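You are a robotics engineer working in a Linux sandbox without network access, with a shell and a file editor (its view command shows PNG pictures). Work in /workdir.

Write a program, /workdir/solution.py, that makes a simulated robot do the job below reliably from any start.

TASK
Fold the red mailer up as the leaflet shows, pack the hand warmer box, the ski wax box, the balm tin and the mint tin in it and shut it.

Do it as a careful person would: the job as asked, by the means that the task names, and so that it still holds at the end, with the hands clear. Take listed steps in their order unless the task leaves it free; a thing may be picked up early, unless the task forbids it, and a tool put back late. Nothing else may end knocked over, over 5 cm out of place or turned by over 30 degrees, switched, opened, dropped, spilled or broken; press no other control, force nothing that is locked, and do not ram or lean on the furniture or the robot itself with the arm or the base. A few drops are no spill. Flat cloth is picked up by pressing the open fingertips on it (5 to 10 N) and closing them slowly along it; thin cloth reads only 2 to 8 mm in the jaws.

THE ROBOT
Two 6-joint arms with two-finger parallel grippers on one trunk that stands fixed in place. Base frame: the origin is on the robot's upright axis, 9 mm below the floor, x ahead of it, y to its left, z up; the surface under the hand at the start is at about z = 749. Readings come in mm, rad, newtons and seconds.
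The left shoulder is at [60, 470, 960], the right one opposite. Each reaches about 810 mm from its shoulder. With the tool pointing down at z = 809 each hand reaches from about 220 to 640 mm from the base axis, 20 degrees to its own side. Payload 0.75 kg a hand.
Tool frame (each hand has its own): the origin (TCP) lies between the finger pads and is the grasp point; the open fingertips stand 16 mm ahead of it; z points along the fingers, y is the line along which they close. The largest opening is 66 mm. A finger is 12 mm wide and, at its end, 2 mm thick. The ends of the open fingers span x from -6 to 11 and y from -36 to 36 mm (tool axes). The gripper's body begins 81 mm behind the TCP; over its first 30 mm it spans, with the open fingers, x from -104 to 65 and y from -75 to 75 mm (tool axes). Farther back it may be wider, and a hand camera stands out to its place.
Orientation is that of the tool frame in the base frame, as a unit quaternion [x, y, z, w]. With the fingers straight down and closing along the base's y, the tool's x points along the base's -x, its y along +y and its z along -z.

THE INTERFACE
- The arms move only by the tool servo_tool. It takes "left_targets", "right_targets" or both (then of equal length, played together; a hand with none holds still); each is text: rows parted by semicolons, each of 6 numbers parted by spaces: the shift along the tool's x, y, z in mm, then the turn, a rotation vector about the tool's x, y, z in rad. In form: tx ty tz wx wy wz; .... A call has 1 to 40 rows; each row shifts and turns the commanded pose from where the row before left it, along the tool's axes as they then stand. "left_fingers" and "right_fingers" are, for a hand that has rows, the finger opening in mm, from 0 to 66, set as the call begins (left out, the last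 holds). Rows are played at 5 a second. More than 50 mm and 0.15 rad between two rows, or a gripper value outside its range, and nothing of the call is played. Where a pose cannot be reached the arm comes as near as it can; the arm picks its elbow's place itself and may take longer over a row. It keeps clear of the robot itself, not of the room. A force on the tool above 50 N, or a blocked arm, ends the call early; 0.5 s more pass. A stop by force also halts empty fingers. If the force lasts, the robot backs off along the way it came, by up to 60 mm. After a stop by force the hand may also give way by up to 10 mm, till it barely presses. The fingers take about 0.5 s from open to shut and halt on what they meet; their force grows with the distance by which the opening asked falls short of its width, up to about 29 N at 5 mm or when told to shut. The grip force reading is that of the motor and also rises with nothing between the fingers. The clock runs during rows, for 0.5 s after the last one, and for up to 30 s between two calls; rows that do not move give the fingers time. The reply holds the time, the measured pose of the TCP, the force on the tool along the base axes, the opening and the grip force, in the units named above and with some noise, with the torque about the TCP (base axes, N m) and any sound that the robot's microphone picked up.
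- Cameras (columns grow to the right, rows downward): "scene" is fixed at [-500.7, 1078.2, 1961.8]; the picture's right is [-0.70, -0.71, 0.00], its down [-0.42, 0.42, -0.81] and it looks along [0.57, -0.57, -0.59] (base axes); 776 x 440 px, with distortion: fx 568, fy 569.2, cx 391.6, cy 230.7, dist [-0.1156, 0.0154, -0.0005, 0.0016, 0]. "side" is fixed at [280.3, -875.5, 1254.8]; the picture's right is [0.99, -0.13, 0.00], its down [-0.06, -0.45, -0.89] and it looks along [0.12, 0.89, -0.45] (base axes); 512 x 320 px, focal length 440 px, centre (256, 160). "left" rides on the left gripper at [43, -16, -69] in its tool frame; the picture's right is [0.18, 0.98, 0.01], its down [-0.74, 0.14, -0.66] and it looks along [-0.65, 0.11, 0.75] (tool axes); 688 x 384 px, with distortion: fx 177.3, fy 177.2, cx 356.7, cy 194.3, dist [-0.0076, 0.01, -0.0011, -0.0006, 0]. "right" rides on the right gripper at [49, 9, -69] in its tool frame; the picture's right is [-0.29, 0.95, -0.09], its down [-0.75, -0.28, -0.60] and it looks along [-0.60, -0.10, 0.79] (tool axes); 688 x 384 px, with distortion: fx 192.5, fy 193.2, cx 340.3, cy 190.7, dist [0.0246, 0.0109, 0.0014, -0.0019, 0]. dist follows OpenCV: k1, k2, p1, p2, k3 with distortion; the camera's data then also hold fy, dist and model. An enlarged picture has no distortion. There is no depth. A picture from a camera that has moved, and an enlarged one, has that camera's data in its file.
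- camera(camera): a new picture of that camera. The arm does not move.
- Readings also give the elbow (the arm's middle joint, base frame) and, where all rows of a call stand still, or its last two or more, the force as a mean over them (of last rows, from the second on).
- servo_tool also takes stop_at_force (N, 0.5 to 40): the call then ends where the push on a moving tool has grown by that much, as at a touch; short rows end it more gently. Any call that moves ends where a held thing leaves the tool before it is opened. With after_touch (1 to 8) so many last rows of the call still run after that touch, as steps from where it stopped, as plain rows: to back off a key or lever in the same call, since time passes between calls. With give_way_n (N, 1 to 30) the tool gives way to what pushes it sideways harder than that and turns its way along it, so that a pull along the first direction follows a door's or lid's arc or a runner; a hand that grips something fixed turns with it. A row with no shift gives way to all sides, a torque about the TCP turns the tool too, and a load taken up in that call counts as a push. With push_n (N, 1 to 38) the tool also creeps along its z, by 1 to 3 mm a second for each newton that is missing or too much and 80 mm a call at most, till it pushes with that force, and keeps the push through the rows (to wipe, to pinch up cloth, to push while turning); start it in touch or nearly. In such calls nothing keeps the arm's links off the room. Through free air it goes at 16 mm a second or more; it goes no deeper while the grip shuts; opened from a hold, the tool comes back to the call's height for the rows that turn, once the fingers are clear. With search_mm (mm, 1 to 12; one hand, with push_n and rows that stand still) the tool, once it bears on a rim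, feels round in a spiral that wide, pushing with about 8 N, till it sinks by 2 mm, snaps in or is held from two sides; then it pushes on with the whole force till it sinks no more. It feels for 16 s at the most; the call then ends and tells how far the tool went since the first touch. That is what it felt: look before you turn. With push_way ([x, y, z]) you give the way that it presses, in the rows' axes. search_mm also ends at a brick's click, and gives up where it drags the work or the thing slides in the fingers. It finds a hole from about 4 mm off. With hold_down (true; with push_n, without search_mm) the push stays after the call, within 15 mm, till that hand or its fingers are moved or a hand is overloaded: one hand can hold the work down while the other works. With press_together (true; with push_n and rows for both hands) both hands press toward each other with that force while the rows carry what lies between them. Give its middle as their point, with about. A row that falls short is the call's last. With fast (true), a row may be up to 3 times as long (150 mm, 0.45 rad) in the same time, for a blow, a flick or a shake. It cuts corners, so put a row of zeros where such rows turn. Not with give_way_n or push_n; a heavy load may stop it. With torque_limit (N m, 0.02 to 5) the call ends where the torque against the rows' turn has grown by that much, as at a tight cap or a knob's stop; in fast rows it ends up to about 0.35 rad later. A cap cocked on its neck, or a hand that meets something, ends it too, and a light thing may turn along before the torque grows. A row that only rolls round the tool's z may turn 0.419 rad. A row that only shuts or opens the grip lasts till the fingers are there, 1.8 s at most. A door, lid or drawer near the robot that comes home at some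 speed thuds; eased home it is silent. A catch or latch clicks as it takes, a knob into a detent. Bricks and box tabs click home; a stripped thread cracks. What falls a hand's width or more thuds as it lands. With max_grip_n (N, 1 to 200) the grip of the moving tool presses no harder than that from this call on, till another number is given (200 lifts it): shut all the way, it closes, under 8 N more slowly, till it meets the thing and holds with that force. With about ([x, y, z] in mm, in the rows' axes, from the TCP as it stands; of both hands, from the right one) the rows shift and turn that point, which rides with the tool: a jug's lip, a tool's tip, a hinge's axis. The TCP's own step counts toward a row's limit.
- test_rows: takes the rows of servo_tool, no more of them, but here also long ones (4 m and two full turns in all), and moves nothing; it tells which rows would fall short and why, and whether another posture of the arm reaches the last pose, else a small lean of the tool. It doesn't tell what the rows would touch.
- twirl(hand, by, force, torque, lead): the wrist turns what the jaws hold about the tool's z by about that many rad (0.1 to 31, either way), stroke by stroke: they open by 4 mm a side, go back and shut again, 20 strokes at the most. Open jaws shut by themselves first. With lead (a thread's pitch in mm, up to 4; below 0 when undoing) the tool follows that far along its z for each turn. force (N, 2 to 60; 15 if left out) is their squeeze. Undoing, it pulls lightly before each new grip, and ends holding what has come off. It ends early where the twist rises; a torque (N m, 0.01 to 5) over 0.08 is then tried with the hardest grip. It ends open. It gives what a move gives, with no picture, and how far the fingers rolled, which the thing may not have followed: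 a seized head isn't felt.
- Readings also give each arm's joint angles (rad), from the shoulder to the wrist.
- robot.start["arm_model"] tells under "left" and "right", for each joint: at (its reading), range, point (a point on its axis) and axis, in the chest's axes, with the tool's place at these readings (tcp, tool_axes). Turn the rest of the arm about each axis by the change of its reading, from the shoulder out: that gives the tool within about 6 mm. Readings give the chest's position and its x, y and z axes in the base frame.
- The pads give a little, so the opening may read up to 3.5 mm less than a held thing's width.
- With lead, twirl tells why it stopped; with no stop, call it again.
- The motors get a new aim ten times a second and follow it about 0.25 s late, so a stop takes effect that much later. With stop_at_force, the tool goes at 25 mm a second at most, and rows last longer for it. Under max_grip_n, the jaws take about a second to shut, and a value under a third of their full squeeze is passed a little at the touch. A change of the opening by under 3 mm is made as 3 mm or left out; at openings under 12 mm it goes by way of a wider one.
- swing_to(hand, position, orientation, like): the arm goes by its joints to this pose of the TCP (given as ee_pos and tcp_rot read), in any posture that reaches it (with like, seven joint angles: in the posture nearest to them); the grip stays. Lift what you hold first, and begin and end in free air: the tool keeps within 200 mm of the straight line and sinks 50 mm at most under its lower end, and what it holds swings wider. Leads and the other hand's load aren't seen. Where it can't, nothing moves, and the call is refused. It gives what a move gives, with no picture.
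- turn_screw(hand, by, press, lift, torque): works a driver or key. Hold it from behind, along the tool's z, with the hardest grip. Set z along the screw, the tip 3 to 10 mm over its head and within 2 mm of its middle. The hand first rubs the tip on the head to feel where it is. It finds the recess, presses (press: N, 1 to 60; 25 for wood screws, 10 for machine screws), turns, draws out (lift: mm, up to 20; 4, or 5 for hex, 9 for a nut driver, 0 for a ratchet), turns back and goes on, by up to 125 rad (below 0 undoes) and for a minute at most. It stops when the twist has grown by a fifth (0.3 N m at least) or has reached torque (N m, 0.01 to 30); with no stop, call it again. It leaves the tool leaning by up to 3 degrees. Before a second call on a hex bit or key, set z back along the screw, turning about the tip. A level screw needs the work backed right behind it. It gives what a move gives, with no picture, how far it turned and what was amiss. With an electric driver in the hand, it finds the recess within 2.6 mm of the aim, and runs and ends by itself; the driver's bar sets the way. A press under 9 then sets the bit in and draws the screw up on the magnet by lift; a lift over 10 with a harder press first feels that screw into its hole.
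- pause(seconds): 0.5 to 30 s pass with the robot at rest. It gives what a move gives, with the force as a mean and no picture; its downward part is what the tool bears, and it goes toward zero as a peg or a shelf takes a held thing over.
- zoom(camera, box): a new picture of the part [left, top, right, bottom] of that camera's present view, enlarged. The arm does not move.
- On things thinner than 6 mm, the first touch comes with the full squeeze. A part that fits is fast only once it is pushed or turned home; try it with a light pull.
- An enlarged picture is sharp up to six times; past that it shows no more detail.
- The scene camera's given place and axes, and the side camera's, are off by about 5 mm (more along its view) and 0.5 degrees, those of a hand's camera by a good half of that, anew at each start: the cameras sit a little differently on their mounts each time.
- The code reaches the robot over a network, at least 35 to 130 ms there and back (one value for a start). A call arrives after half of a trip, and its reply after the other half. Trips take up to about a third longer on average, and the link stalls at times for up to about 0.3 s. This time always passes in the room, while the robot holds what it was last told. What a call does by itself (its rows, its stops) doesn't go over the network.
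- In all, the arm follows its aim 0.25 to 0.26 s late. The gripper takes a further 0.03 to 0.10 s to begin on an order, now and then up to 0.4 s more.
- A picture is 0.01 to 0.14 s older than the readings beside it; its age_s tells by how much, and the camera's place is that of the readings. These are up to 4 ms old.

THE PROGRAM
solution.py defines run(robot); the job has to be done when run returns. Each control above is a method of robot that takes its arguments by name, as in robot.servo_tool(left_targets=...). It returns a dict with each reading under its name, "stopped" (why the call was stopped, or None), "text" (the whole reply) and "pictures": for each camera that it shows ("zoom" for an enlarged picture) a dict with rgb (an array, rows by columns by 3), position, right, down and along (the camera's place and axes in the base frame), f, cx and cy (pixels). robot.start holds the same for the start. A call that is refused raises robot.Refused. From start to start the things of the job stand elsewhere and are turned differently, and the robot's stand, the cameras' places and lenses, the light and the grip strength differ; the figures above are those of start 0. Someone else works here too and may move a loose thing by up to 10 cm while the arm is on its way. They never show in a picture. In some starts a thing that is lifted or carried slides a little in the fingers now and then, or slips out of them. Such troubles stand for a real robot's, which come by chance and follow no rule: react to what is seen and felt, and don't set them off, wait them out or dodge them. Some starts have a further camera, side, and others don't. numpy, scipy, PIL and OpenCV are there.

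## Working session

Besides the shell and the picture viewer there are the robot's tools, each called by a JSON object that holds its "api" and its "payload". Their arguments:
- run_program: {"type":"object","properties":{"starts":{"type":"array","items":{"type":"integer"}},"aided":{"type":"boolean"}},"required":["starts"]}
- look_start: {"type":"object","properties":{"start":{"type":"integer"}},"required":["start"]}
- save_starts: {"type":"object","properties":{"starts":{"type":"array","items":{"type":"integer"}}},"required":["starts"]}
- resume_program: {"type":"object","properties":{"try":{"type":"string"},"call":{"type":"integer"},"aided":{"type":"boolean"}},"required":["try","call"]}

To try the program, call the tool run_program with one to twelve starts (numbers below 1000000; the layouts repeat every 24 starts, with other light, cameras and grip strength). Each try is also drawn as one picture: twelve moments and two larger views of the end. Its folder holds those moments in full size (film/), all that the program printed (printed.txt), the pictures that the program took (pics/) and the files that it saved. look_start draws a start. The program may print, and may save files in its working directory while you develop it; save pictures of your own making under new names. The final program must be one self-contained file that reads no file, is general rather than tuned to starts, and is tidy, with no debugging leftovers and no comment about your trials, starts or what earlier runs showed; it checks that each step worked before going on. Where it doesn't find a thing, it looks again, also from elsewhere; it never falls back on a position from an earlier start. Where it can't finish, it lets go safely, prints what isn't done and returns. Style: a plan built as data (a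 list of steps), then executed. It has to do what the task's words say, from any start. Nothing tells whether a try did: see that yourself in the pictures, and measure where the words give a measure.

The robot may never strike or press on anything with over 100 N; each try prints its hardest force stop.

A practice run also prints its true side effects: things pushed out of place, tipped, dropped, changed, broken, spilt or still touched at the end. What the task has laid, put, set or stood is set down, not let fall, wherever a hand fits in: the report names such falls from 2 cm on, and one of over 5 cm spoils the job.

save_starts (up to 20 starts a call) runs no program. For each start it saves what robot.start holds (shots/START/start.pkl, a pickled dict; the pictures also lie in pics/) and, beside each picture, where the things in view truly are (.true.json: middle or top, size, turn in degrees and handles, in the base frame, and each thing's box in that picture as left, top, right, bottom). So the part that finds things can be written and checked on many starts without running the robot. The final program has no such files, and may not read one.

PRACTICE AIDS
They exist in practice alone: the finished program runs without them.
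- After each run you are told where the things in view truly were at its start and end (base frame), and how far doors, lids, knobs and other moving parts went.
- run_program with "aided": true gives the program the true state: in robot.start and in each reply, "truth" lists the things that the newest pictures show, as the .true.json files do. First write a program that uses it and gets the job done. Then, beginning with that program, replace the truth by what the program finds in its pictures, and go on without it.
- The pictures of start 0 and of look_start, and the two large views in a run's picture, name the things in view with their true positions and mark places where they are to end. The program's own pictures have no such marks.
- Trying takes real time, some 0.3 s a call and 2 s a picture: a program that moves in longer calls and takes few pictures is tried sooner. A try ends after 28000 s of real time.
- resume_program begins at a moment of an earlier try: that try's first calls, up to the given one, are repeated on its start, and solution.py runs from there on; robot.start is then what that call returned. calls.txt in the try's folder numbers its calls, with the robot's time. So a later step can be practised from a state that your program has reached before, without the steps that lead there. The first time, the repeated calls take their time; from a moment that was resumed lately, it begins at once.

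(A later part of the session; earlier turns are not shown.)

```bash
cd /workdir && cat src/45_sight.py src/50_survey.py
```

```text
# ---------------------------------------------------------------- finding the mailer and the arms' errors
# All unknowns stand in one vector (mm and degrees): the mailer's x, y and turn, the table's height, the creases,
# and for each arm its joints' zeros, its shoulder's place and its camera's seat.

PLACE, TABLE, FOLDS = slice(0, 3), 3, slice(4, 20)
ERRORS = {"left": slice(20, 35), "right": slice(35, 50)}
ERROR_SPREAD = vec(2, 0.6, 0.6, 3, 3, 3, 2, 2.5, 2, 3.5, 3.5, 4.5, 0.3, 0.3, 0.3)
FOLD_LIMITS = [92 if crease == "lid" else 110 for crease in CREASES]
WOBBLE = vec(0.35, 0.35, 0.35, 0.001, 0.001, 0.001)       # of a hand's camera from picture to picture, mm and rad
PLATFORM = block((-200, 170), (-650, 650), (770, 835))
LABEL = block((-68, 68), (118, 195), (0,))


@functools.lru_cache(maxsize=64)
def stacked_panel_poses(angles):
    return np.array(list(panel_poses(dict(zip(CREASES, angles))).values()))


def blank_cover(points, margin=2):
    """Which 2-D points of the mailer frame the flat blank covers."""
    return np.max([inside_by(panel[3], points) for panel in PANELS.values()], 0) > -margin


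class Sight(Rig):
    """Looks at the mailer with the hands' cameras and fits its outline."""

    def __init__(self, robot):
        super().__init__(robot)
        self.errors = np.zeros(30)
        self.redness = {}            # for each hand's camera: of the table and of the card
        self.latest = {hand: View(robot.start["pictures"][hand], self.arms[hand]) for hand in HANDS}
        self.seen = None             # the unknowns as they were last made out
        self.fast = set()            # the creases that a tab has locked
        self.lost = False            # whether the last look failed
        self.screens = []            # corners of things against which the mailer cannot be made out
        self.contents = []           # for each thing that is packed, points on it in the mailer's frame

    def placed(self, x, y, yaw):
        return pose(turn(EZ, yaw), (x, y, self.table))

    def unknowns(self):
        return np.r_[self.box[:2, 3], heading(self.box), self.table, [self.folds[c] for c in CREASES], self.errors]

    def adopt(self, x):
        self.table, self.errors = x[TABLE], x[20:].copy()
        self.box, self.folds = self.placed(*x[PLACE]), dict(zip(CREASES, x[FOLDS]))
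        for hand, arm in self.arms.items():
            arm.zero, arm.shift = np.radians(x[ERRORS[hand]][:6]), x[ERRORS[hand]][6:9]

    def camera(self, view, x=None):
        e = (self.unknowns() if x is None else x)[ERRORS[view.hand]]
        return (pose(p=e[6:9]) @ forward(view.hand, view.q + np.radians(e[:6])) @ view.mount
                @ pose(rot(np.radians(e[12:])), e[9:12]))

    def seen_poses(self, view, x, camera=None):
        """The panels' poses in the frame of the camera."""
        camera = self.camera(view, x) if camera is None else camera
        return inv(camera) @ pose(turn(EZ, x[2]), x[[0, 1, TABLE]]) @ stacked_panel_poses(tuple(x[FOLDS]))

    def find_blank(self, pictures):
        """The rough place of the flat blank: where its shape best matches the red in all pictures, seen from above."""
        cell = 8.0
        ground = np.dstack(np.mgrid[-150:1050:cell, -750:750:cell])
        patch = np.dstack(np.mgrid[-320:321:cell, -320:321:cell])
        maps = []
        for name, picture in pictures.items():
            view = View(picture)
            pixels = view.pixels(apply(inv(view.given), np.dstack([ground, ground[..., 0] * 0 + self.table])))
            redness, lit = view.sample(view.redness, pixels), view.sample(view.rgb, pixels)[..., 0] > 70
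            if lit.sum() > 200:
                level = (np.percentile(redness[lit], 40) + max(1.1, np.percentile(redness[lit], 98))) / 2
                maps.append((np.clip((redness - level) * 5, -1, 1) * lit, 9 if name in HANDS else 3))
        best = (0, None)
        for yaw in range(-180, 180, 4):
            shape = blank_cover(patch @ turn(EZ, yaw)[:2, :2]).astype(np.float32)
            score = sum(cv2.GaussianBlur(cv2.dilate(cv2.filter2D(m.astype(np.float32), -1, shape),
                                                    np.ones((slack, slack))), (0, 0), 1) for m, slack in maps)
            at = np.unravel_index(np.argmax(score), ground.shape[:2])
            best = max(best, (np.max(score) / shape.sum(), (*ground[at], yaw)), key=lambda found: found[0])
        if best[0] < 0.3:
            raise Trouble("the flat mailer is not in sight")
        self.box = self.placed(*best[1])

    def screen(self, view, margin=4, opening=None):
        """Mark in a view what the robot and other things cover."""
        inward, other = inv(self.camera(view)), self.arms[OTHER[view.hand]]
        arm = self.arms[view.hand]
        for corners in hand_hulls(opening or arm.width)[:3]:
            view.hide(apply(inward @ arm.true_pose(view.q), corners), margin)
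        joints = [T[:3, 3] for T in links(other.hand, other.q + other.zero)]
        cube = block(*[(-38, 38)] * 3)
        bodies = [apply(other.true_pose(), corners) for corners in hand_hulls(other.width)] + [PLATFORM]
        bodies += [apply(self.box, points) for points in self.contents] + self.screens
        bodies += [np.vstack([cube + joints[a], cube + joints[b]]) for a, b in ((1, 2), (2, 4))]
        lid = self.box @ panel_poses(self.folds)["lid"]
        if inv(inward @ lid)[2, 3] < 0:
            bodies.append(apply(lid, LABEL))
        for corners in bodies:
            view.hide(apply(inward, corners))

    def photograph(self, hand, margin=4):
        view = self.latest[hand] = View(self.robot.camera(camera=hand)["pictures"][hand], self.arms[hand])
        self.screen(view, margin)
        if hand in self.redness:
            view.judge(*self.redness[hand])
        return view

    def outlooks(self, hand, target, count, gap, distances=(220, 430), slant=62):
        """Views toward a point that this hand can reach, as yet without a picture."""
        arm, points, found = self.arms[hand], np.vstack([self.card_points()[::3], self.things]), []
        for _ in range(100 * count):
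            tilt, around, roll, up = self.random.uniform((0, 0, 0, 8), (slant, 360, 360, 34))
            R = turn(EZ, around) @ turn(EY, 180 - tilt) @ turn(EZ, roll)
            T = pose(R, target - R[:, 2] * self.random.uniform(*distances)) @ pose(turn(EY, up))
            room, q = arm.postures([T @ pose(p=-self.latest[hand].mount[:3, 3])])[self.random.integers(2)]
            if room > 8 and self.clearance(hand, q, 66, points) > gap:
                view = copy.copy(self.latest[hand])
                view.q, view.clear = q, np.ones_like(view.clear)
                self.screen(view, opening=66)
                found.append(view)
                if len(found) == count:
                    break
        return found

    def visit(self, hand, outlooks, worth, margin=4):
        """Take a picture from the outlook that is worth the most."""
        arm = self.arms[hand]
        for view in sorted(outlooks, key=lambda view: 0.12 * np.abs(view.q - arm.q).sum() - worth(view))[:4]:
            try:
                self.travel(hand, view.q, 66, 1)
            except NoWay:
                continue
            self.wait()
            return self.photograph(hand, margin)
        raise NoWay("the %s hand finds no place to look from" % hand)

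    def equations(self, view, x, free, reach=None):
        """Normal equations for the free unknowns from the edges in one view (with no reach: those to be expected),
        and how many edge points agree with x and how many were looked for."""
        camera = self.camera(view, x)
        poses = self.seen_poses(view, x, camera)
        panel, points, pixels, outward = view.contour(poses)
        if len(pixels) < 5:
            return np.zeros((len(free), len(free))), np.zeros(len(free)), 0, 0
        local = carried(poses[panel], points)
        moved = [carried(self.seen_poses(view, x + 0.01 * (np.arange(len(x)) == k), camera if k < 20 else None)[panel],
                         points) for k in free]
        moved += [apply(pose(rot(e[3:]), e[:3]), local) for e in np.diag(WOBBLE * 0.01)]
        slopes = ((view.pixels(np.array(moved)) - pixels) * outward).sum(-1).T * 100
        slopes = np.c_[slopes, np.full(len(slopes), 0.3)]
        offset = view.edges(pixels, outward, reach) if reach else np.zeros(len(pixels))
        grain = 0.6 + 0.6 * view.focal[0] / local[:, 2]
        weight = np.nan_to_num(1 / (1 + (offset / (0.3 * (reach or 1))) ** 2)) / (grain + 0.1 * (reach or 2)) ** 2
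        H, b = (slopes.T * weight) @ slopes, (slopes.T * weight) @ np.nan_to_num(offset)
        n = len(free)
        share = H[:n, n:] @ np.linalg.inv(H[n:, n:] + np.eye(7))
        wrong = view.contradictions(pixels, outward, local[:, 2:]) if reach else 0
        return H[:n, :n] - share @ H[n:, :n], b[:n] - share @ b[n:], (np.abs(offset) < 1.5 * grain).sum(), wrong

    def fit(self, views, x, expected, spread, reaches=(6, 4, 3, 2, 2)):
        """Fit the unknowns to the edges: the unknowns, how well the free ones are known, and the share of the
        outline that agrees."""
        free, x = np.flatnonzero(spread), x.copy()
        for reach in reaches:
            H, b, right, wrong = map(sum, zip(*(self.equations(view, x, free, reach) for view in views)))
            trust = 1 / (spread[free] ** 2 + 0.3 * (x - expected)[free] ** 2)
            H = H + np.diag(trust)
            x[free] += np.linalg.solve(H, b - trust * (x - expected)[free])
            x[FOLDS] = np.clip(x[FOLDS], -25, FOLD_LIMITS)
        return x, H, right / (right + wrong + 5)

    def search(self, views, x, expected, spread, rounds):
        """A random search for the unknowns that make the silhouettes cover the most red: their score and they."""
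        free = np.flatnonzero(spread)
        odds = np.sqrt(spread[free]) / np.sqrt(spread[free]).sum()
        cameras = [self.camera(view, x) for view in views]
        areas = [(2 * np.linalg.norm(C[:3, 3] - self.box[:3, 3]) / v.focal[0]) ** 2 for v, C in zip(views, cameras)]

        def score(y):
            covered = sum(area * np.vdot(view.coarse, view.silhouette(
                self.seen_poses(view, y, camera if free[-1] < 20 else None), 0.5).astype(np.float32))
                for view, camera, area in zip(views, cameras, areas))
            return covered - 150 * len(views) * np.log1p(((y - expected)[free] / spread[free]) ** 2).sum()

        best = score(x)
        for _ in range(rounds):
            y, picks = x.copy(), self.random.choice(free, self.random.integers(1, 4), p=odds)
            y[picks] += self.random.normal(size=len(picks)) * spread[picks] * 10 ** self.random.uniform(-1.2, 0.5)
            if CHILD.get(picks[0]) in free and self.random.uniform() < 0.4:
                y[CHILD[picks[0]]] -= (y - x)[picks[0]] * self.random.uniform(0.5, 2)
            y[FOLDS] = np.clip(y[FOLDS], -25, FOLD_LIMITS)
            merit = score(y)
            if merit > best:
                best, x = merit, y
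        return best, x

    def gain(self, view, x, free, known):
        return np.linalg.slogdet(known + self.equations(view, x, free)[0])[1]

    def learn_colours(self, views, x, slack):
        """Measure the redness of the table and of the card, slack pixels to either side of the expected outline."""
        table, card = [], []
        for view in views:
            mask = view.silhouette(self.seen_poses(view, x))
            depth = cv2.distanceTransform(mask, cv2.DIST_L2, 3) - cv2.distanceTransform(1 - mask, cv2.DIST_L2, 3)
            usable = (view.clear > 0) & (view.rgb[..., 0] > 55)
            card += list(view.redness[usable & (depth > slack / 2)])
            table += list(view.redness[usable & (depth < -slack) & (depth > -slack - 25)])
        if min(len(card), len(table)) < 100 or np.percentile(card, 60) < np.median(table) + 0.25:
            raise Trouble("the mailer is not where it was first seen")
        self.redness[views[0].hand] = np.median(table), np.percentile(card, 60)
        for view in views:
            view.judge(*self.redness[view.hand])

    def calibrate(self, count=11):
        """Find the arms' errors, the table's height and the blank's place from pictures of the blank from all round."""
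        expected, views, hands = self.unknowns(), [], sorted(HANDS, key=lambda hand: -SIDE[hand] * self.box[1, 3])
        x, spread = expected.copy(), np.r_[20, 20, 3, 8, np.zeros(46)]
        for hand in hands:
            self.withdraw(OTHER[hand])
            spread[ERRORS[hand]] = ERROR_SPREAD
            free, own = np.flatnonzero(spread), []
            known = np.diag(spread[free] ** -2.0) + sum(self.equations(view, x, free)[0] for view in views)
            rough = np.r_[spread[:3] * (not views), np.zeros(47)]
            rough[ERRORS[hand]][[0, 3, 4, 5]] = 3
            for k in range(count):
                outlooks = self.outlooks(hand, apply(self.box, (0, 60, 0)), 25, 90 if k < 2 else 40)
                own.append(self.visit(hand, outlooks, lambda view: self.gain(view, x, free, known), 12))
                self.learn_colours(own, x, 5 if k else 25)
                if k < 3:
                    x = self.search(own, x, expected, rough, 700)[1]
                x, known, agreed = self.fit(views[::3] + own, x, expected, spread, (12, 8, 5, 3, 2)[3 * (k > 4):])
                self.adopt(x)
            views += own
        x, known, agreed = self.fit(views, x, expected, spread, (4, 2, 2))
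        if agreed < 0.8:
            raise Trouble("the pictures of the flat mailer do not agree")
        self.adopt(x)
        self.seen = x
        return views

    def glance(self, hand):
        self.wait()
        self.check_place(self.photograph(hand))

    def check_place(self, view):
        """Check in one view that the mailer still lies as it did."""
        inside = cv2.erode(view.silhouette(self.seen_poses(view, self.unknowns())), np.ones((11, 11))) * view.clear > 0
        if (view.evidence[inside] < -0.5).sum() > 0.18 * (inside.sum() + 500):
            raise Trouble("the mailer has been moved")

    def look(self, first, *changed):
        """Find where the mailer lies and how it is folded now. first: the hand that looks first; changed:
        the creases that were worked on."""
        expected, self.lost = self.unknowns(), True
        spread = np.r_[12, 12, 6, 0, [0 if c in self.fast else 15 if c in changed else 4 if abs(self.folds[c]) > 4 else 1
                                      for c in CREASES], np.zeros(30)]
        free, x, before, views = np.flatnonzero(spread), expected, np.where(spread, self.seen, expected), []
        known = np.diag(spread[free] ** -2.0)
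        for k in range(7):
            hand = (first, OTHER[first])[k // 2 % 2]
            try:
                self.withdraw(OTHER[hand])
                outlooks = self.outlooks(hand, self.card_points().mean(0), 20, 45 + 10 * k, (240 + 20 * k, 430))
                views.append(self.visit(hand, outlooks, lambda view: self.gain(view, x, free, known)))
            except NoWay:
                continue
            starts = [x, before] + [expected + (before - expected) * self.random.uniform()
                                    + self.random.normal(size=50) * spread * (1 + k * (np.arange(50) < 3))
                                    for _ in range(5 * (k > 1))]
            x = max((self.search(views, start, expected, spread, 800) for start in starts), key=lambda a: a[0])[1]
            x, known, agreed = self.fit(views, x, expected, spread)
            doubt = np.sqrt(np.diag(np.linalg.inv(known)))[:3]
            if agreed > 0.8:
                self.adopt(x)
                if len(views) > 1 and doubt.max() < 0.5 + 0.1 * k and agreed > 0.95 - 0.025 * k:
                    self.seen, self.lost = x, False
                    return
        raise Trouble("the mailer's shape cannot be made out")


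CHILD = {4 + CREASES.index(PANELS[name][0]): 4 + k for k, name in reversed(list(enumerate(CREASES)))
         if PANELS[name][0] != "floor"}
# ---------------------------------------------------------------- the table, the leaflet's stand and the things to pack

class Good:
    """A thing to pack. Its frame lies under its middle, x across it and y along it."""
    height = 17.5

    def __init__(self, name, colour, width, length):
        self.name, self.colour, self.usual = name, colour, vec(width, length)
        self.size, self.round = self.usual, width == length
        self.pose = None             # on the table
        self.seat = None             # in the mailer's frame, once it is packed
        self.tones = None            # less those of the table

    def points(self):
        outline = vec((-1, -1), (1, -1), (1, 1), (-1, 1)) * self.size / 2
        points = spread(outline, 8.0) * (1, 1, 0)
        if self.round:
            points /= np.maximum(1, np.linalg.norm(points, axis=1, keepdims=True) / (self.size[0] / 2))
        return points + EZ * self.height

    def resemblance(self, tones):
        """How much nearer each pixel is to this thing's tones or its white letters (1) than to the table's (-1)."""
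        def distance(by):
            return np.linalg.norm(by - 0.75 * by.mean(-1, keepdims=True), axis=-1)

        nearer = (distance(tones) - distance(tones - self.tones)) / distance(self.tones)
        return np.maximum(np.clip(4 * nearer, -1, 1), likeness(tones, "white"))


def best_run(values):
    """The run of neighbours with the greatest sum in any row: that sum, the row, and where the run begins and ends."""
    total = np.pad(np.cumsum(np.atleast_2d(values), 1), ((0, 0), (1, 0)))
    gain = total - np.minimum.accumulate(total, 1)
    row, end = np.unravel_index(gain.argmax(), gain.shape)
    return gain[row, end], row, total[row, :end + 1].argmin(), end


def grid(frame, us, vs):
    return apply(frame, block(us, vs, (0,))).reshape(len(us), len(vs), 3)


def likeness(tones, colour):
    """How much each pixel speaks for a colour (1) or against it (-1), from its tones less those of the table."""
    red, green, blue = np.moveaxis(tones, -1, 0)
    margins = {"green": (green - red - 0.5, green - blue + 0.2, green + 0.5),
               "blue": (green - red - 0.35, blue - green - 0.35, blue - 0.3),
               "yellow": (green - blue - 0.25, red - green + 0.75, green - 0.4),
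               "white": (blue - 0.9, green - 0.8, red - 0.5),
               "table": (0.3 - abs(green - red), 0.3 - abs(blue - green), 0.8 - abs(green + 0.15))}[colour]
    return np.clip(np.min(margins, 0) * 5, -1, 1)


def consensus(maps):
    return np.nansum(maps, 0) / (np.isfinite(maps).sum(0) + 0.5)


class Surveyor(Sight):
    """Maps where the table is free and finds the things to pack."""

    def __init__(self, robot):
        super().__init__(robot)
        self.goods = [Good("hand warmer box", "green", 50, 85), Good("ski wax box", "blue", 42, 80),
                      Good("balm tin", "yellow", 50, 50), Good("mint tin", "white", 41, 61)]
        self.stand = NOTHING         # points on the leaflet's stand
        self.unsure = None           # points at the table's height that did not look like table

    def mind_things(self, but=None):
        """From now on keep clear of the stand and of the goods on the table."""
        self.things = np.vstack([self.stand] + [apply(good.pose, good.points()) for good in self.goods
                                                if good is not but and good.pose is not None])

    def from_above(self, view, points):
        """The tones in a view at these points less those of the table; nan where the view does not show them."""
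        def tones(at):
            local = apply(inv(camera), at)
            pixels = view.pixels(local)
            shown = (view.sample(view.clear, pixels) > 0) & (local[..., 2] > 20)
            shown &= camera[2, 3] - at[..., 2] > 0.4 * np.linalg.norm(local, axis=-1)
            return np.where(shown[..., None], tone(view.sample(view.rgb, pixels)), np.nan)

        camera = self.camera(view)
        if view.plain is None:
            around = tones(grid(self.placed(0, 0, 0), range(330, 650, 8), range(-450, 450, 8))).reshape(-1, 3)
            view.plain = self.table_tones(view, around)
        return tones(points) - view.plain

    def table_tones(self, view, tones):
        tones = tones[abs(tones[..., 0] - tones[..., 1] - self.redness[view.hand][0]) < 0.3]
        return np.percentile(tones, 45, axis=0) if len(tones) > 40 else np.nan

    def find_line(self, views, angles, us, measure):
        """The straight edge on the table that measures the most: a frame at its right end, with x across it."""
        best, vs = (4.0, None), np.arange(-600, 800, 12)
        for angle in angles:
            frame = self.placed(0, 0, angle)
            points = grid(frame, us, vs)
            tones = np.array([self.from_above(view, points) for view in views])
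            tones[:, blank_cover(apply(inv(self.box), points)[..., :2], 8)] = np.nan
            steps = (tones[:, 3:] + tones[:, 2:-1] - tones[:, 1:-2] - tones[:, :-3]) / 2
            score, row, begin, _ = best_run(consensus(measure(*np.moveaxis(steps, -1, 0))))
            if score > best[0]:
                best = (score, frame @ pose(p=(np.mean(us[row + 1:row + 3]), vs[begin], 0)))
        return best[1]

    def look_round(self):
        """Pictures of the whole table within reach."""
        views = []
        for hand in HANDS:
            self.withdraw(OTHER[hand])
            for x, y in ((280, 120), (320, 420), (520, 420), (580, 150)):
                target = vec(x, SIDE[hand] * y, self.table)
                views.append(self.look_down(hand, target, 160, self.outlooks(hand, target, 40, 50, (280, 430))))
        return views

    def look_down(self, hand, target, radius, outlooks):
        """Take the picture that shows the most of the table round a point, and the most nearly from above."""
        ground = target + block(*[np.linspace(-radius, radius, 9)] * 2, (0,))

        def worth(view):
            camera = self.camera(view)
            shown = view.sample(view.clear, view.pixels(apply(inv(camera), ground))).mean()
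            return 10 * shown - 5 * math.acos(unit(camera[:3, 3] - target)[2])

        return self.visit(hand, outlooks, worth)

    def map_table(self, views):
        """Find the table's near edge, the foot of the leaflet's stand, and where the table is bare."""
        edge = self.find_line(views, range(-20, 21, 2), np.arange(140, 400, 6), lambda red, green, blue: np.minimum(
            abs(red + green + blue) / 3 + 2 * abs(red - green), 0.5) - 0.12)
        self.edge = self.placed(170, 0, 0) if edge is None else edge
        self.edge = self.edge @ pose(p=EX * min(0, self.on_table(self.box[:3, 3]) - 50))
        foot = self.find_line(views, range(-40, 41, 2), np.arange(380, 900, 6),
                              lambda red, green, blue: np.clip(blue, -0.2, 0.7) - 0.3)
        if foot is not None:
            board = block((0,), range(-10, 471, 16), range(0, 300, 18))
            self.stand = apply(foot, np.vstack([board + 0.5 * board[:, 2:] * EX, block(range(0, 220, 10), (-10,), (3,))]))
            self.screens = [apply(foot, [(z / 2, y, z) for y in (-10, 470) for z in (10, 300)])]
        ground = grid(self.placed(0, 0, 0), range(150, 750, 8), range(-600, 600, 8))
        bare = consensus([likeness(self.from_above(view, ground), "table") for view in views])
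        bare[blank_cover(apply(inv(self.box), ground)[..., :2], 8)] = 1
        for good in self.goods:
            bare[np.linalg.norm(ground - good.pose[:3, 3], axis=-1) < 65] = 1
        self.unsure = cKDTree(np.vstack([ground[cv2.blur(bare, (5, 5)) < 0.1], ground[0]]))

    def find_goods(self, views):
        """Find roughly where the things that are still to be packed lie."""
        ground = grid(self.placed(0, 0, 0), range(150, 780, 4), range(-680, 680, 4))
        tones = np.array([self.from_above(view, ground + EZ * Good.height) for view in views])
        setting = 0.6 * cv2.blur(consensus(likeness(tones, "table")), (37, 37))
        for good in self.goods:
            if good.seat is None:
                alike = consensus(likeness(tones, good.colour))
                score = cv2.GaussianBlur(alike, (0, 0), 3) - cv2.blur(np.maximum(alike + 0.6, 0), (45, 45)) + setting
                if score.max() < -0.3:
                    raise Trouble("the %s is not in sight" % good.name)
                good.pose = pose(p=ground[np.unravel_index(score.argmax(), score.shape)])
                setting[np.linalg.norm(ground - good.pose[:3, 3], axis=-1) < 40] = -9

    def surroundings(self, view, place):
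        """Level points round a place; the view's tones are taken against the table there from now on."""
        ground, view.plain = grid(place, *[np.arange(-150, 151, 2.0)] * 2), 0
        view.plain = self.table_tones(view, self.from_above(view, ground)[apply(inv(self.edge), ground)[..., 0] > 10])
        return ground

    def outline(self, view, good):
        """Find a thing near its last place in a view from above and fit its outline; tell whether it was found."""
        ground, near = self.surroundings(view, raised(good.pose, good.height)), np.arange(-64, 64.1, 0.5)
        tones = self.from_above(view, ground)
        alike = np.nan_to_num(likeness(tones, good.colour), nan=-0.7)
        ring = np.abs(np.hypot(*np.mgrid[-70:71:2, -70:71:2]) - good.usual[1] / 2 - 20) < 7
        foreign = 2.5 * (alike > 0) + 0.4 * ~(likeness(tones, "table") > 0)
        score = cv2.GaussianBlur(alike, (0, 0), 7) - cv2.blur(alike, (81, 81)) - cv2.filter2D(foreign, -1, ring / ring.sum())
        for colour in {"green", "blue", "yellow"} - {good.colour}:
            score -= 4 * cv2.blur((likeness(tones, colour) > 0.7) * 1.0, (23, 23))
        score -= np.linalg.norm(ground - good.pose[:3, 3], axis=-1) / 500
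        score[apply(inv(self.edge), ground)[..., 0] < 0] = -9
        middle = ground[np.unravel_index(score.argmax(), score.shape)]

        def rectangle(angle):
            frame = pose(turn(EZ, angle), middle)
            patch = self.from_above(view, grid(frame, near, near))
            own = np.nan_to_num(np.maximum(likeness(patch, good.colour), likeness(patch, "white")), nan=-0.3)
            for colour in {"green", "blue", "yellow"} - {good.colour}:
                own[likeness(patch, colour) > 0.7] = -1
            along = slice(88, 168)
            for _ in range(3):
                across = slice(*best_run(own[:, along].sum(1))[2:])
                total, _, *ends = best_run(own[across].sum(0))
                along = slice(*ends)
            ends = near[0] - 0.25 + 0.5 * vec((across.start, along.start), (across.stop, along.stop))
            size = (ends[1] - ends[0]) / (0.894 if good.round else 1)
            return total - 5 * (size[0] > size[1]) * total, angle, frame @ pose(p=(*ends.mean(0), -good.height)), size

        best = max(map(rectangle, range(0, 180, 10)), key=lambda fit: fit[0])
        _, _, place, size = max(map(rectangle, range(best[1] - 6, best[1] + 7)), key=lambda fit: fit[0])
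        if score.max() > 0.15:
            good.pose = place
        if score.max() < 0.15 or np.abs(size / good.usual - 1).max() > 0.17:
            return False
        good.size = np.full(2, size.max()) if good.round else size
        good.tones = np.nanmedian(self.from_above(view, apply(place, good.points() * (0.8, 0.85, 1))), axis=0)
        return True

    def spot(self, good):
        """Find just how a thing lies; where it is not, look from higher up, and then all round."""
        for k, height in enumerate((200, 330, 200, 200, 330, 200, 240)):
            if k == 3:
                self.find_goods(self.look_round())
            hand, target = HANDS[int(good.pose[1, 3] < 0)], apply(good.pose, EZ * good.height)
            self.withdraw(OTHER[hand])
            outlooks = (self.outlooks(hand, target, 40, 30, (height - 20, height + 30), 14)
                        or self.outlooks(hand, target, 40, 30, (height - 40, height + 80), 40))
            view = self.look_down(hand, target, 50 if height < 300 else 140, outlooks)
            if self.outline(view, good) and height < 300 and np.linalg.norm(good.pose[:2, 3] - target[:2]) < 35:
                self.mind_things()
                return
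        raise Trouble("the %s cannot be made out" % good.name)

    def misplacement(self, hand, good, place):
        """How far a thing right under a hand's camera is from where it should be; nan if it is not there at all."""
        self.wait()
        view, near = self.photograph(hand), np.arange(-70, 71)
        self.surroundings(view, raised(place, good.height))
        own = np.nan_to_num(good.resemblance(self.from_above(view, grid(raised(place, good.height), near, near))))
        shifts = np.dstack(np.mgrid[-50:51, -50:51])
        shape, shifts = np.linalg.norm(shifts / good.size, 2 if good.round else np.inf, -1) < 0.5, shifts[30:-30, 30:-30]
        score = cv2.matchTemplate(np.float32(own), np.float32(shape), cv2.TM_CCORR) - 12 * np.linalg.norm(shifts, axis=-1)
        best = np.unravel_index(score.argmax(), score.shape)
        return place[:3, :2] @ shifts[best] * (1 if score[best] > -0.05 * shape.sum() else np.nan)

    def survey(self):
        """Learn the arms' errors and where everything is."""
        self.find_blank(self.robot.start["pictures"])
        views = self.calibrate()[::2] + self.look_round()
        self.find_goods(views)
        self.map_table(views)
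        self.mind_things()
        for good in sorted(self.goods, key=lambda good: good.pose[1, 3]):
            self.spot(good)
```

{"api": "run_program", "payload": {"starts": [23,24,26,29,30,31,33,34,35,36], "aided": true}}

```text
start 23: the program ran to its end; ended at 1515 s after 884 calls; force stops 0; side effects: none; picture: runs/083_start23/film.png
truly, at the start (base frame, mm): red mailer middle [331.0, 185.0, 749.0], turned -80.0 degrees; hand warmer box middle [361.0, -159.0, 756.0], turned -84.0 degrees; red mailer inside top [335.0, 186.0, 750.0], turned -80.0 degrees; ski wax box middle [545.0, -193.0, 756.0], turned 70.0 degrees; balm tin middle [317.0, 547.0, 756.0], turned 28.0 degrees; mint tin middle [484.0, 408.0, 756.0], turned 55.0 degrees; red mailer right inner wall middle [364.0, 2.0, 749.0], turned to -0.0 degrees (shut 90.0, open 0.0); red mailer right wall top middle [358.0, 33.0, 749.0], turned to -0.0 degrees (shut 90.0, open 0.0); red mailer right outer wall middle [353.0, 65.0, 749.0], turned to -0.0 degrees (shut 90.0, open 0.0); red mailer right front ear middle [273.0, 61.0, 749.0], turned to -0.0 degrees (shut 90.0, open 0.0); red mailer right back ear middle [429.0, 89.0, 749.0], turned to 0.0 degrees (shut 90.0, open 0.0); red mailer left wall top middle [304.0, 338.0, 749.0], turned to -0.0 degrees (shut 90.0, open 0.0); red mailer left outer wall middle [310.0, 306.0, 749.0], turned to -0.0 degrees (shut 90.0, open 0.0); red mailer left back ear middle [389.0, 310.0, 749.0], turned to 0.0 degrees (shut 90.0, open 0.0); red mailer left inner wall middle [298.0, 369.0, 749.0], turned to -0.0 degrees (shut 90.0, open 0.0); red mailer right lid wing middle [507.0, 112.0, 749.0], turned to 0.0 degrees (shut 90.0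, open 0.0)
truly, at the end (base frame, mm): red mailer middle [452.0, -64.0, 749.0], turned -108.0 degrees; hand warmer box middle [467.0, -36.0, 759.0], turned -18.0 degrees; red mailer inside top [456.0, -65.0, 750.0], turned -108.0 degrees; ski wax box middle [449.0, -98.0, 759.0], turned 160.0 degrees; balm tin middle [467.0, -37.0, 777.0], turned -146.0 degrees; mint tin middle [449.0, -98.0, 776.0], turned -17.0 degrees; red mailer right wall top middle [424.0, -149.0, 806.0], turned to 92.8 degrees (shut 90.0, open 0.0); red mailer right outer wall middle [423.0, -153.0, 778.0], turned to 89.5 degrees (shut 90.0, open 0.0); red mailer right front ear middle [396.0, -140.0, 776.0], turned to 89.4 degrees (shut 90.0, open 0.0); red mailer right inner wall middle [425.0, -146.0, 778.0], turned to 86.5 degrees (shut 90.0, open 0.0); red mailer right lid wing middle [427.0, -142.0, 783.0], turned to 88.9 degrees (shut 90.0, open 0.0); red mailer right back ear middle [451.0, -158.0, 776.0], turned to 89.4 degrees (shut 90.0, open 0.0); red mailer lid middle [453.0, -64.0, 804.0], turned to 91.5 degrees (shut 90.0, open 0.0); red mailer front wall middle [403.0, -47.0, 777.0], turned to 89.2 degrees (shut 90.0, open 0.0); red mailer tuck flap middle [406.0, -48.0, 776.0], turned to 88.1 degrees (shut 90.0, open 0.0); red mailer back wall middle [501.0, -80.0, 778.0], turned to 91.2 degrees (shut 90.0, open 0.0)
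truly, parts that move: red mailer right inner wall turns from 90 (shut) to 0 (open) degrees: -0 at the start, -2 to 106.3 on the way, 86.5 at the end; red mailer right wall top turns from 90 (shut) to 0 (open) degrees: -0 at the start, -0 to 106.7 on the way, 92.8 at the end; red mailer right outer wall turns from 90 (shut) to 0 (open) degrees: -0 at the start, -0 to 90.4 on the way, 89.5 at the end; red mailer right front ear turns from 90 (shut) to 0 (open) degrees: -0 at the start, -13.6 to 146.5 on the way, 89.4 at the end; red mailer right back ear turns from 90 (shut) to 0 (open) degrees: 0 at the start, -2.4 to 132.9 on the way, 89.4 at the end; red mailer left wall top turns from 90 (shut) to 0 (open) degrees: -0 at the start, -0 to 107.3 on the way, 94.9 at the end; red mailer left outer wall turns from 90 (shut) to 0 (open) degrees: -0 at the start, -0 to 90.4 on the way, 89.5 at the end; red mailer left back ear turns from 90 (shut) to 0 (open) degrees: 0 at the start, -1.1 to 132.4 on the way, 89.5 at the end

start 24: the program ran to its end; ended at 1623 s after 894 calls; force stops 0; side effects: none; picture: runs/083_start24/film.png
truly, at the start (base frame, mm): red mailer middle [394.0, -85.0, 750.0], turned -41.0 degrees; hand warmer box middle [404.0, -317.0, 758.0], turned 100.0 degrees; red mailer inside top [396.0, -82.0, 752.0], turned -41.0 degrees; ski wax box middle [573.0, -285.0, 757.0], turned 146.0 degrees; balm tin middle [561.0, 237.0, 758.0], turned -177.0 degrees; mint tin middle [317.0, 140.0, 757.0], turned 33.0 degrees; red mailer left inner wall middle [253.0, 37.0, 750.0], turned to -0.0 degrees (shut 90.0, open 0.0); red mailer left wall top middle [277.0, 17.0, 750.0], turned to -0.0 degrees (shut 90.0, open 0.0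); red mailer left outer wall middle [301.0, -5.0, 750.0], turned to -0.0 degrees (shut 90.0, open 0.0); red mailer left back ear middle [361.0, 48.0, 750.0], turned to 0.0 degrees (shut 90.0, open 0.0); red mailer right front ear middle [426.0, -219.0, 750.0], turned to -0.0 degrees (shut 90.0, open 0.0); red mailer front wall middle [341.0, -146.0, 750.0], turned to 0.0 degrees (shut 90.0, open 0.0); red mailer left front ear middle [257.0, -71.0, 750.0], turned to -0.0 degrees (shut 90.0, open 0.0); red mailer left lid wing middle [421.0, 103.0, 750.0], turned to 0.0 degrees (shut 90.0, open 0.0); red mailer right outer wall middle [486.0, -166.0, 750.0], turned to -0.0 degrees (shut 90.0, open 0.0); red mailer right wall top middle [510.0, -187.0, 750.0], turned to -0.0 degrees (shut 90.0, open 0.0)
truly, at the end (base frame, mm): red mailer middle [458.0, -63.0, 750.0], turned -111.0 degrees; hand warmer box middle [474.0, -37.0, 761.0], turned -21.0 degrees; red mailer inside top [462.0, -64.0, 752.0], turned -111.0 degrees; ski wax box middle [458.0, -96.0, 760.0], turned -21.0 degrees; balm tin middle [474.0, -38.0, 780.0], turned 79.0 degrees; mint tin middle [452.0, -97.0, 777.0], turned -21.0 degrees; red mailer right wall top middle [426.0, -147.0, 808.0], turned to 91.7 degrees (shut 90.0, open 0.0); red mailer right outer wall middle [425.0, -150.0, 780.0], turned to 89.5 degrees (shut 90.0, open 0.0); red mailer right front ear middle [399.0, -136.0, 778.0], turned to 89.4 degrees (shut 90.0, open 0.0); red mailer right back ear middle [453.0, -157.0, 777.0], turned to 89.4 degrees (shut 90.0, open 0.0); red mailer right inner wall middle [427.0, -143.0, 780.0], turned to 87.6 degrees (shut 90.0, open 0.0); red mailer right lid wing middle [430.0, -140.0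, 785.0], turned to 88.9 degrees (shut 90.0, open 0.0); red mailer lid middle [458.0, -63.0, 806.0], turned to 91.3 degrees (shut 90.0, open 0.0); red mailer back wall middle [506.0, -81.0, 780.0], turned to 91.3 degrees (shut 90.0, open 0.0); red mailer front wall middle [410.0, -44.0, 779.0], turned to 89.1 degrees (shut 90.0, open 0.0); red mailer tuck flap middle [413.0, -45.0, 778.0], turned to 88.2 degrees (shut 90.0, open 0.0)
truly, parts that move: red mailer left inner wall turns from 90 (shut) to 0 (open) degrees: -0 at the start, -0 to 110 on the way, 84.4 at the end; red mailer left wall top turns from 90 (shut) to 0 (open) degrees: -0 at the start, -0 to 102.6 on the way, 94.8 at the end; red mailer left outer wall turns from 90 (shut) to 0 (open) degrees: -0 at the start, -0 to 90.4 on the way, 89.5 at the end; red mailer left back ear turns from 90 (shut) to 0 (open) degrees: 0 at the start, -1.4 to 135.4 on the way, 89.5 at the end; red mailer right front ear turns from 90 (shut) to 0 (open) degrees: -0 at the start, -24.6 to 147.3 on the way, 89.4 at the end; red mailer front wall turns from 90 (shut) to 0 (open) degrees: 0 at the start, 0 to 146.5 on the way, 89.1 at the end; red mailer left front ear turns from 90 (shut) to 0 (open) degrees: -0 at the start, -23.1 to 147.1 on the way, 89.4 at the end; red mailer left lid wing turns from 90 (shut) to 0 (open) degrees: 0 at the start, 0 to 111.8 on the way, 88.9 at the end

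start 26: the program ran to its end; ended at 1481 s after 847 calls; force stops 0; side effects: none; picture: runs/083_start26/film.png
truly, at the start (base frame, mm): red mailer middle [336.0, 29.0, 738.0], turned -96.0 degrees; hand warmer box middle [338.0, -277.0, 745.0], turned -47.0 degrees; red mailer inside top [340.0, 29.0, 739.0], turned -96.0 degrees; ski wax box middle [502.0, 321.0, 745.0], turned -63.0 degrees; balm tin middle [509.0, -220.0, 745.0], turned 18.0 degrees; mint tin middle [393.0, 279.0, 745.0], turned -179.0 degrees; red mailer right back ear middle [404.0, -91.0, 738.0], turned to 0.0 degrees (shut 90.0, open 0.0); red mailer right wall top middle [321.0, -125.0, 738.0], turned to -0.0 degrees (shut 90.0, open 0.0); red mailer right inner wall middle [318.0, -156.0, 738.0], turned to -0.0 degrees (shut 90.0, open 0.0); red mailer right outer wall middle [324.0, -93.0, 738.0], turned to -0.0 degrees (shut 90.0, open 0.0); red mailer right lid wing middle [485.0, -89.0, 738.0], turned to 0.0 degrees (shut 90.0, open 0.0); red mailer right front ear middle [247.0, -75.0, 738.0], turned to -0.0 degrees (shut 90.0, open 0.0); red mailer back wall middle [417.0, 21.0, 738.0], turned to -0.0 degrees (shut 90.0, open 0.0); red mailer lid middle [495.0, 13.0, 738.0], turned to -0.0 degrees (shut 90.0, open 0.0); red mailer left outer wall middle [348.0, 151.0, 738.0], turned to -0.0 degrees (shut 90.0, open 0.0); red mailer left wall top middle [352.0, 183.0, 738.0], turned to -0.0 degrees (shut 90.0, open 0.0)
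truly, at the end (base frame, mm): red mailer middle [447.0, -57.0, 738.0], turned -110.0 degrees; hand warmer box middle [466.0, -31.0, 748.0], turned 161.0 degrees; red mailer inside top [451.0, -58.0, 739.0], turned -110.0 degrees; ski wax box middle [445.0, -89.0, 748.0], turned -21.0 degrees; balm tin middle [460.0, -28.0, 765.0], turned -158.0 degrees; mint tin middle [440.0, -89.0, 766.0], turned 160.0 degrees; red mailer right wall top middle [417.0, -142.0, 796.0], turned to 91.7 degrees (shut 90.0, open 0.0); red mailer right outer wall middle [416.0, -145.0, 767.0], turned to 89.5 degrees (shut 90.0, open 0.0); red mailer right back ear middle [444.0, -151.0, 765.0], turned to 89.4 degrees (shut 90.0, open 0.0); red mailer right front ear middle [389.0, -132.0, 766.0], turned to 89.4 degrees (shut 90.0, open 0.0); red mailer right inner wall middle [418.0, -138.0, 767.0], turned to 87.6 degrees (shut 90.0, open 0.0); red mailer right lid wing middle [421.0, -135.0, 772.0], turned to 88.9 degrees (shut 90.0, open 0.0); red mailer lid middle [448.0, -57.0, 793.0], turned to 91.4 degrees (shut 90.0, open 0.0); leaflet middle [727.0, 443.0, 869.0], turned -88.0 degrees; red mailer back wall middle [495.0, -74.0, 767.0], turned to 91.3 degrees (shut 90.0, open 0.0); red mailer front wall middle [399.0, -40.0, 766.0], turned to 89.1 degrees (shut 90.0, open 0.0)
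truly, parts that move: red mailer right back ear turns from 90 (shut) to 0 (open) degrees: 0 at the start, -0.4 to 130.6 on the way, 89.4 at the end; red mailer right wall top turns from 90 (shut) to 0 (open) degrees: -0 at the start, -0 to 98.5 on the way, 91.7 at the end; red mailer right inner wall turns from 90 (shut) to 0 (open) degrees: -0 at the start, -0 to 104.4 on the way, 87.6 at the end; red mailer right outer wall turns from 90 (shut) to 0 (open) degrees: -0 at the start, -0 to 90.4 on the way, 89.5 at the end; red mailer right lid wing turns from 90 (shut) to 0 (open) degrees: 0 at the start, 0 to 110.7 on the way, 88.9 at the end; red mailer right front ear turns from 90 (shut) to 0 (open) degrees: -0 at the start, -21.5 to 153.5 on the way, 89.4 at the end; red mailer back wall turns from 90 (shut) to 0 (open) degrees: -0 at the start, -0 to 136 on the way, 91.3 at the end; red mailer lid turns from 90 (shut) to 0 (open) degrees: -0 at the start, -1.3 to 91.4 on the way, 91.4 at the end

start 29: the program ran to its end; ended at 1879 s after 1089 calls; force stops 0; side effects: post box left dust is still touched; picture: runs/083_start29/film.png
truly, at the start (base frame, mm): red mailer middle [324.0, 19.0, 746.0], turned -79.0 degrees; hand warmer box middle [589.0, -208.0, 752.0], turned -122.0 degrees; red mailer inside top [328.0, 20.0, 747.0], turned -79.0 degrees; ski wax box middle [378.0, 308.0, 753.0], turned -149.0 degrees; balm tin middle [228.0, 253.0, 753.0], turned 87.0 degrees; mint tin middle [310.0, -273.0, 752.0], turned 116.0 degrees; red mailer left back ear middle [381.0, 145.0, 746.0], turned to 0.0 degrees (shut 90.0, open 0.0); red mailer left inner wall middle [289.0, 202.0, 746.0], turned to -0.0 degrees (shut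 90.0, open 0.0); red mailer left wall top middle [295.0, 171.0, 746.0], turned to -0.0 degrees (shut 90.0, open 0.0); red mailer left outer wall middle [301.0, 140.0, 746.0], turned to -0.0 degrees (shut 90.0, open 0.0); red mailer left lid wing middle [462.0, 150.0, 746.0], turned to 0.0 degrees (shut 90.0, open 0.0); red mailer left front ear middle [225.0, 115.0, 746.0], turned to -0.0 degrees (shut 90.0, open 0.0); red mailer back wall middle [403.0, 34.0, 746.0], turned to -0.0 degrees (shut 90.0, open 0.0); red mailer right front ear middle [267.0, -106.0, 746.0], turned to -0.0 degrees (shut 90.0, open 0.0); red mailer lid middle [481.0, 49.0, 746.0], turned to -0.0 degrees (shut 90.0, open 0.0); red mailer right outer wall middle [347.0, -101.0, 746.0], turned to -0.0 degrees (shut 90.0, open 0.0)
truly, at the end (base frame, mm): red mailer middle [398.0, -26.0, 746.0], turned -107.0 degrees; hand warmer box middle [410.0, -2.0, 755.0], turned -16.0 degrees; red mailer inside top [402.0, -27.0, 747.0], turned -107.0 degrees; ski wax box middle [398.0, -69.0, 756.0], turned -17.0 degrees; balm tin middle [411.0, -10.0, 772.0], turned -172.0 degrees; mint tin middle [400.0, -75.0, 773.0], turned 165.0 degrees; red mailer right lid wing middle [399.0, -125.0, 852.0], turned to 53.5 degrees (shut 90.0, open 0.0); red mailer left lid wing middle [449.0, 52.0, 851.0], turned to 71.6 degrees (shut 90.0, open 0.0); red mailer left wall top middle [424.0, 61.0, 804.0], turned to 90.4 degrees (shut 90.0, open 0.0); red mailer right wall top middle [373.0, -112.0, 803.0], turned to 94.9 degrees (shut 90.0, open 0.0); red mailer right back ear middle [401.0, -121.0, 773.0], turned to 89.4 degrees (shut 90.0, open 0.0); red mailer left inner wall middle [423.0, 57.0, 775.0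], turned to 88.9 degrees (shut 90.0, open 0.0); red mailer left outer wall middle [425.0, 64.0, 775.0], turned to 89.5 degrees (shut 90.0, open 0.0); red mailer right outer wall middle [372.0, -115.0, 775.0], turned to 89.5 degrees (shut 90.0, open 0.0); red mailer right inner wall middle [374.0, -109.0, 775.0], turned to 84.4 degrees (shut 90.0, open 0.0); red mailer tuck flap middle [418.0, -32.0, 919.0], turned to 44.5 degrees (shut 90.0, open 0.0)
truly, parts that move: red mailer left back ear turns from 90 (shut) to 0 (open) degrees: 0 at the start, -1.6 to 131.7 on the way, 89.4 at the end; red mailer left inner wall turns from 90 (shut) to 0 (open) degrees: -0 at the start, -0.6 to 104.6 on the way, 88.9 at the end; red mailer left wall top turns from 90 (shut) to 0 (open) degrees: -0 at the start, -0.3 to 104.6 on the way, 90.4 at the end; red mailer left outer wall turns from 90 (shut) to 0 (open) degrees: -0 at the start, -0.2 to 90.4 on the way, 89.5 at the end; red mailer left lid wing turns from 90 (shut) to 0 (open) degrees: 0 at the start, 0 to 110.5 on the way, 71.6 at the end; red mailer left front ear turns from 90 (shut) to 0 (open) degrees: -0 at the start, -18.1 to 146 on the way, 89.4 at the end; red mailer back wall turns from 90 (shut) to 0 (open) degrees: -0 at the start, -0.1 to 135.5 on the way, 89.6 at the end; red mailer right front ear turns from 90 (shut) to 0 (open) degrees: -0 at the start, -16.8 to 146.7 on the way, 89.4 at the end

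start 30: the program ran to its end; ended at 1521 s after 870 calls; force stops 0; side effects: none; picture: runs/083_start30/film.png
truly, at the start (base frame, mm): red mailer middle [402.0, 118.0, 742.0], turned -84.0 degrees; hand warmer box middle [440.0, 470.0, 750.0], turned -103.0 degrees; red mailer inside top [406.0, 118.0, 744.0], turned -84.0 degrees; ski wax box middle [520.0, -150.0, 750.0], turned 126.0 degrees; balm tin middle [271.0, 324.0, 751.0], turned 32.0 degrees; mint tin middle [338.0, -217.0, 750.0], turned -149.0 degrees; red mailer right front ear middle [336.0, -3.0, 742.0], turned to -0.0 degrees (shut 90.0, open 0.0); red mailer left inner wall middle [381.0, 303.0, 742.0], turned to -0.0 degrees (shut 90.0, open 0.0); red mailer right wall top middle [419.0, -36.0, 742.0], turned to -0.0 degrees (shut 90.0, open 0.0); red mailer right inner wall middle [423.0, -67.0, 742.0], turned to -0.0 degrees (shut 90.0, open 0.0); red mailer right outer wall middle [415.0, -4.0, 742.0], turned to -0.0 degrees (shut 90.0, open 0.0); red mailer left wall top middle [384.0, 272.0, 742.0], turned to -0.0 degrees (shut 90.0, open 0.0); red mailer left outer wall middle [388.0, 240.0, 742.0], turned to -0.0 degrees (shut 90.0, open 0.0); red mailer front wall middle [322.0, 109.0, 742.0], turned to 0.0 degrees (shut 90.0, open 0.0); red mailer left back ear middle [468.0, 238.0, 742.0], turned to 0.0 degrees (shut 90.0, open 0.0); red mailer right back ear middle [493.0, 15.0, 742.0], turned to 0.0 degrees (shut 90.0, open 0.0)
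truly, at the end (base frame, mm): red mailer middle [443.0, -80.0, 743.0], turned -114.0 degrees; hand warmer box middle [457.0, -60.0, 753.0], turned 156.0 degrees; red mailer inside top [446.0, -82.0, 744.0], turned -114.0 degrees; ski wax box middle [437.0, -117.0, 753.0], turned -25.0 degrees; balm tin middle [460.0, -58.0, 772.0], turned -24.0 degrees; mint tin middle [434.0, -110.0, 770.0], turned -26.0 degrees; red mailer right wall top middle [405.0, -162.0, 800.0], turned to 91.4 degrees (shut 90.0, open 0.0); red mailer right outer wall middle [404.0, -165.0, 772.0], turned to 89.5 degrees (shut 90.0, open 0.0); red mailer right back ear middle [431.0, -174.0, 770.0], turned to 89.5 degrees (shut 90.0, open 0.0); red mailer right inner wall middle [407.0, -159.0, 772.0], turned to 87.9 degrees (shut 90.0, open 0.0); red mailer right lid wing middle [409.0, -155.0, 777.0], turned to 88.9 degrees (shut 90.0, open 0.0); red mailer right front ear middle [379.0, -150.0, 770.0], turned to 89.4 degrees (shut 90.0, open 0.0); leaflet middle [653.0, 523.0, 874.0], turned -89.0 degrees; red mailer lid middle [443.0, -80.0, 798.0], turned to 91.3 degrees (shut 90.0, open 0.0); red mailer back wall middle [489.0, -101.0, 772.0], turned to 91.3 degrees (shut 90.0, open 0.0); red mailer tuck flap middle [398.0, -60.0, 770.0], turned to 88.2 degrees (shut 90.0, open 0.0)
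truly, parts that move: red mailer right front ear turns from 90 (shut) to 0 (open) degrees: -0 at the start, -22.4 to 153.1 on the way, 89.4 at the end; red mailer left inner wall turns from 90 (shut) to 0 (open) degrees: -0 at the start, -0.1 to 102.7 on the way, 84.4 at the end; red mailer right wall top turns from 90 (shut) to 0 (open) degrees: -0 at the start, -0 to 98.4 on the way, 91.4 at the end; red mailer right inner wall turns from 90 (shut) to 0 (open) degrees: -0 at the start, -0 to 110.5 on the way, 87.9 at the end; red mailer right outer wall turns from 90 (shut) to 0 (open) degrees: -0 at the start, -0 to 90.4 on the way, 89.5 at the end; red mailer left wall top turns from 90 (shut) to 0 (open) degrees: -0 at the start, -0.1 to 98.9 on the way, 94.9 at the end; red mailer left outer wall turns from 90 (shut) to 0 (open) degrees: -0 at the start, -2.8 to 90.4 on the way, 89.5 at the end; red mailer front wall turns from 90 (shut) to 0 (open) degrees: 0 at the start, -0.2 to 146.2 on the way, 89.1 at the end

start 31: the program ran to its end; ended at 1539 s after 859 calls; force stops 0; side effects: none; picture: runs/083_start31/film.png
truly, at the start (base frame, mm): red mailer middle [319.0, 85.0, 749.0], turned -114.0 degrees; hand warmer box middle [288.0, -291.0, 756.0], turned -52.0 degrees; red mailer inside top [322.0, 83.0, 751.0], turned -114.0 degrees; ski wax box middle [380.0, 382.0, 757.0], turned 139.0 degrees; balm tin middle [539.0, -160.0, 756.0], turned -42.0 degrees; mint tin middle [587.0, 201.0, 756.0], turned 124.0 degrees; red mailer right back ear middle [344.0, -50.0, 749.0], turned to 0.0 degrees (shut 90.0, open 0.0); red mailer left wall top middle [383.0, 226.0, 749.0], turned to -0.0 degrees (shut 90.0, open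 0.0); red mailer left outer wall middle [369.0, 197.0, 749.0], turned to -0.0 degrees (shut 90.0, open 0.0); red mailer left inner wall middle [396.0, 255.0, 749.0], turned to -0.0 degrees (shut 90.0, open 0.0); red mailer right lid wing middle [422.0, -75.0, 749.0], turned to 0.0 degrees (shut 90.0, open 0.0); red mailer left front ear middle [293.0, 220.0, 749.0], turned to -0.0 degrees (shut 90.0, open 0.0); red mailer right outer wall middle [268.0, -27.0, 749.0], turned to -0.0 degrees (shut 90.0, open 0.0); red mailer right wall top middle [255.0, -56.0, 749.0], turned to -0.0 degrees (shut 90.0, open 0.0); red mailer right inner wall middle [242.0, -85.0, 749.0], turned to -0.0 degrees (shut 90.0, open 0.0); red mailer left back ear middle [437.0, 155.0, 749.0], turned to 0.0 degrees (shut 90.0, open 0.0)
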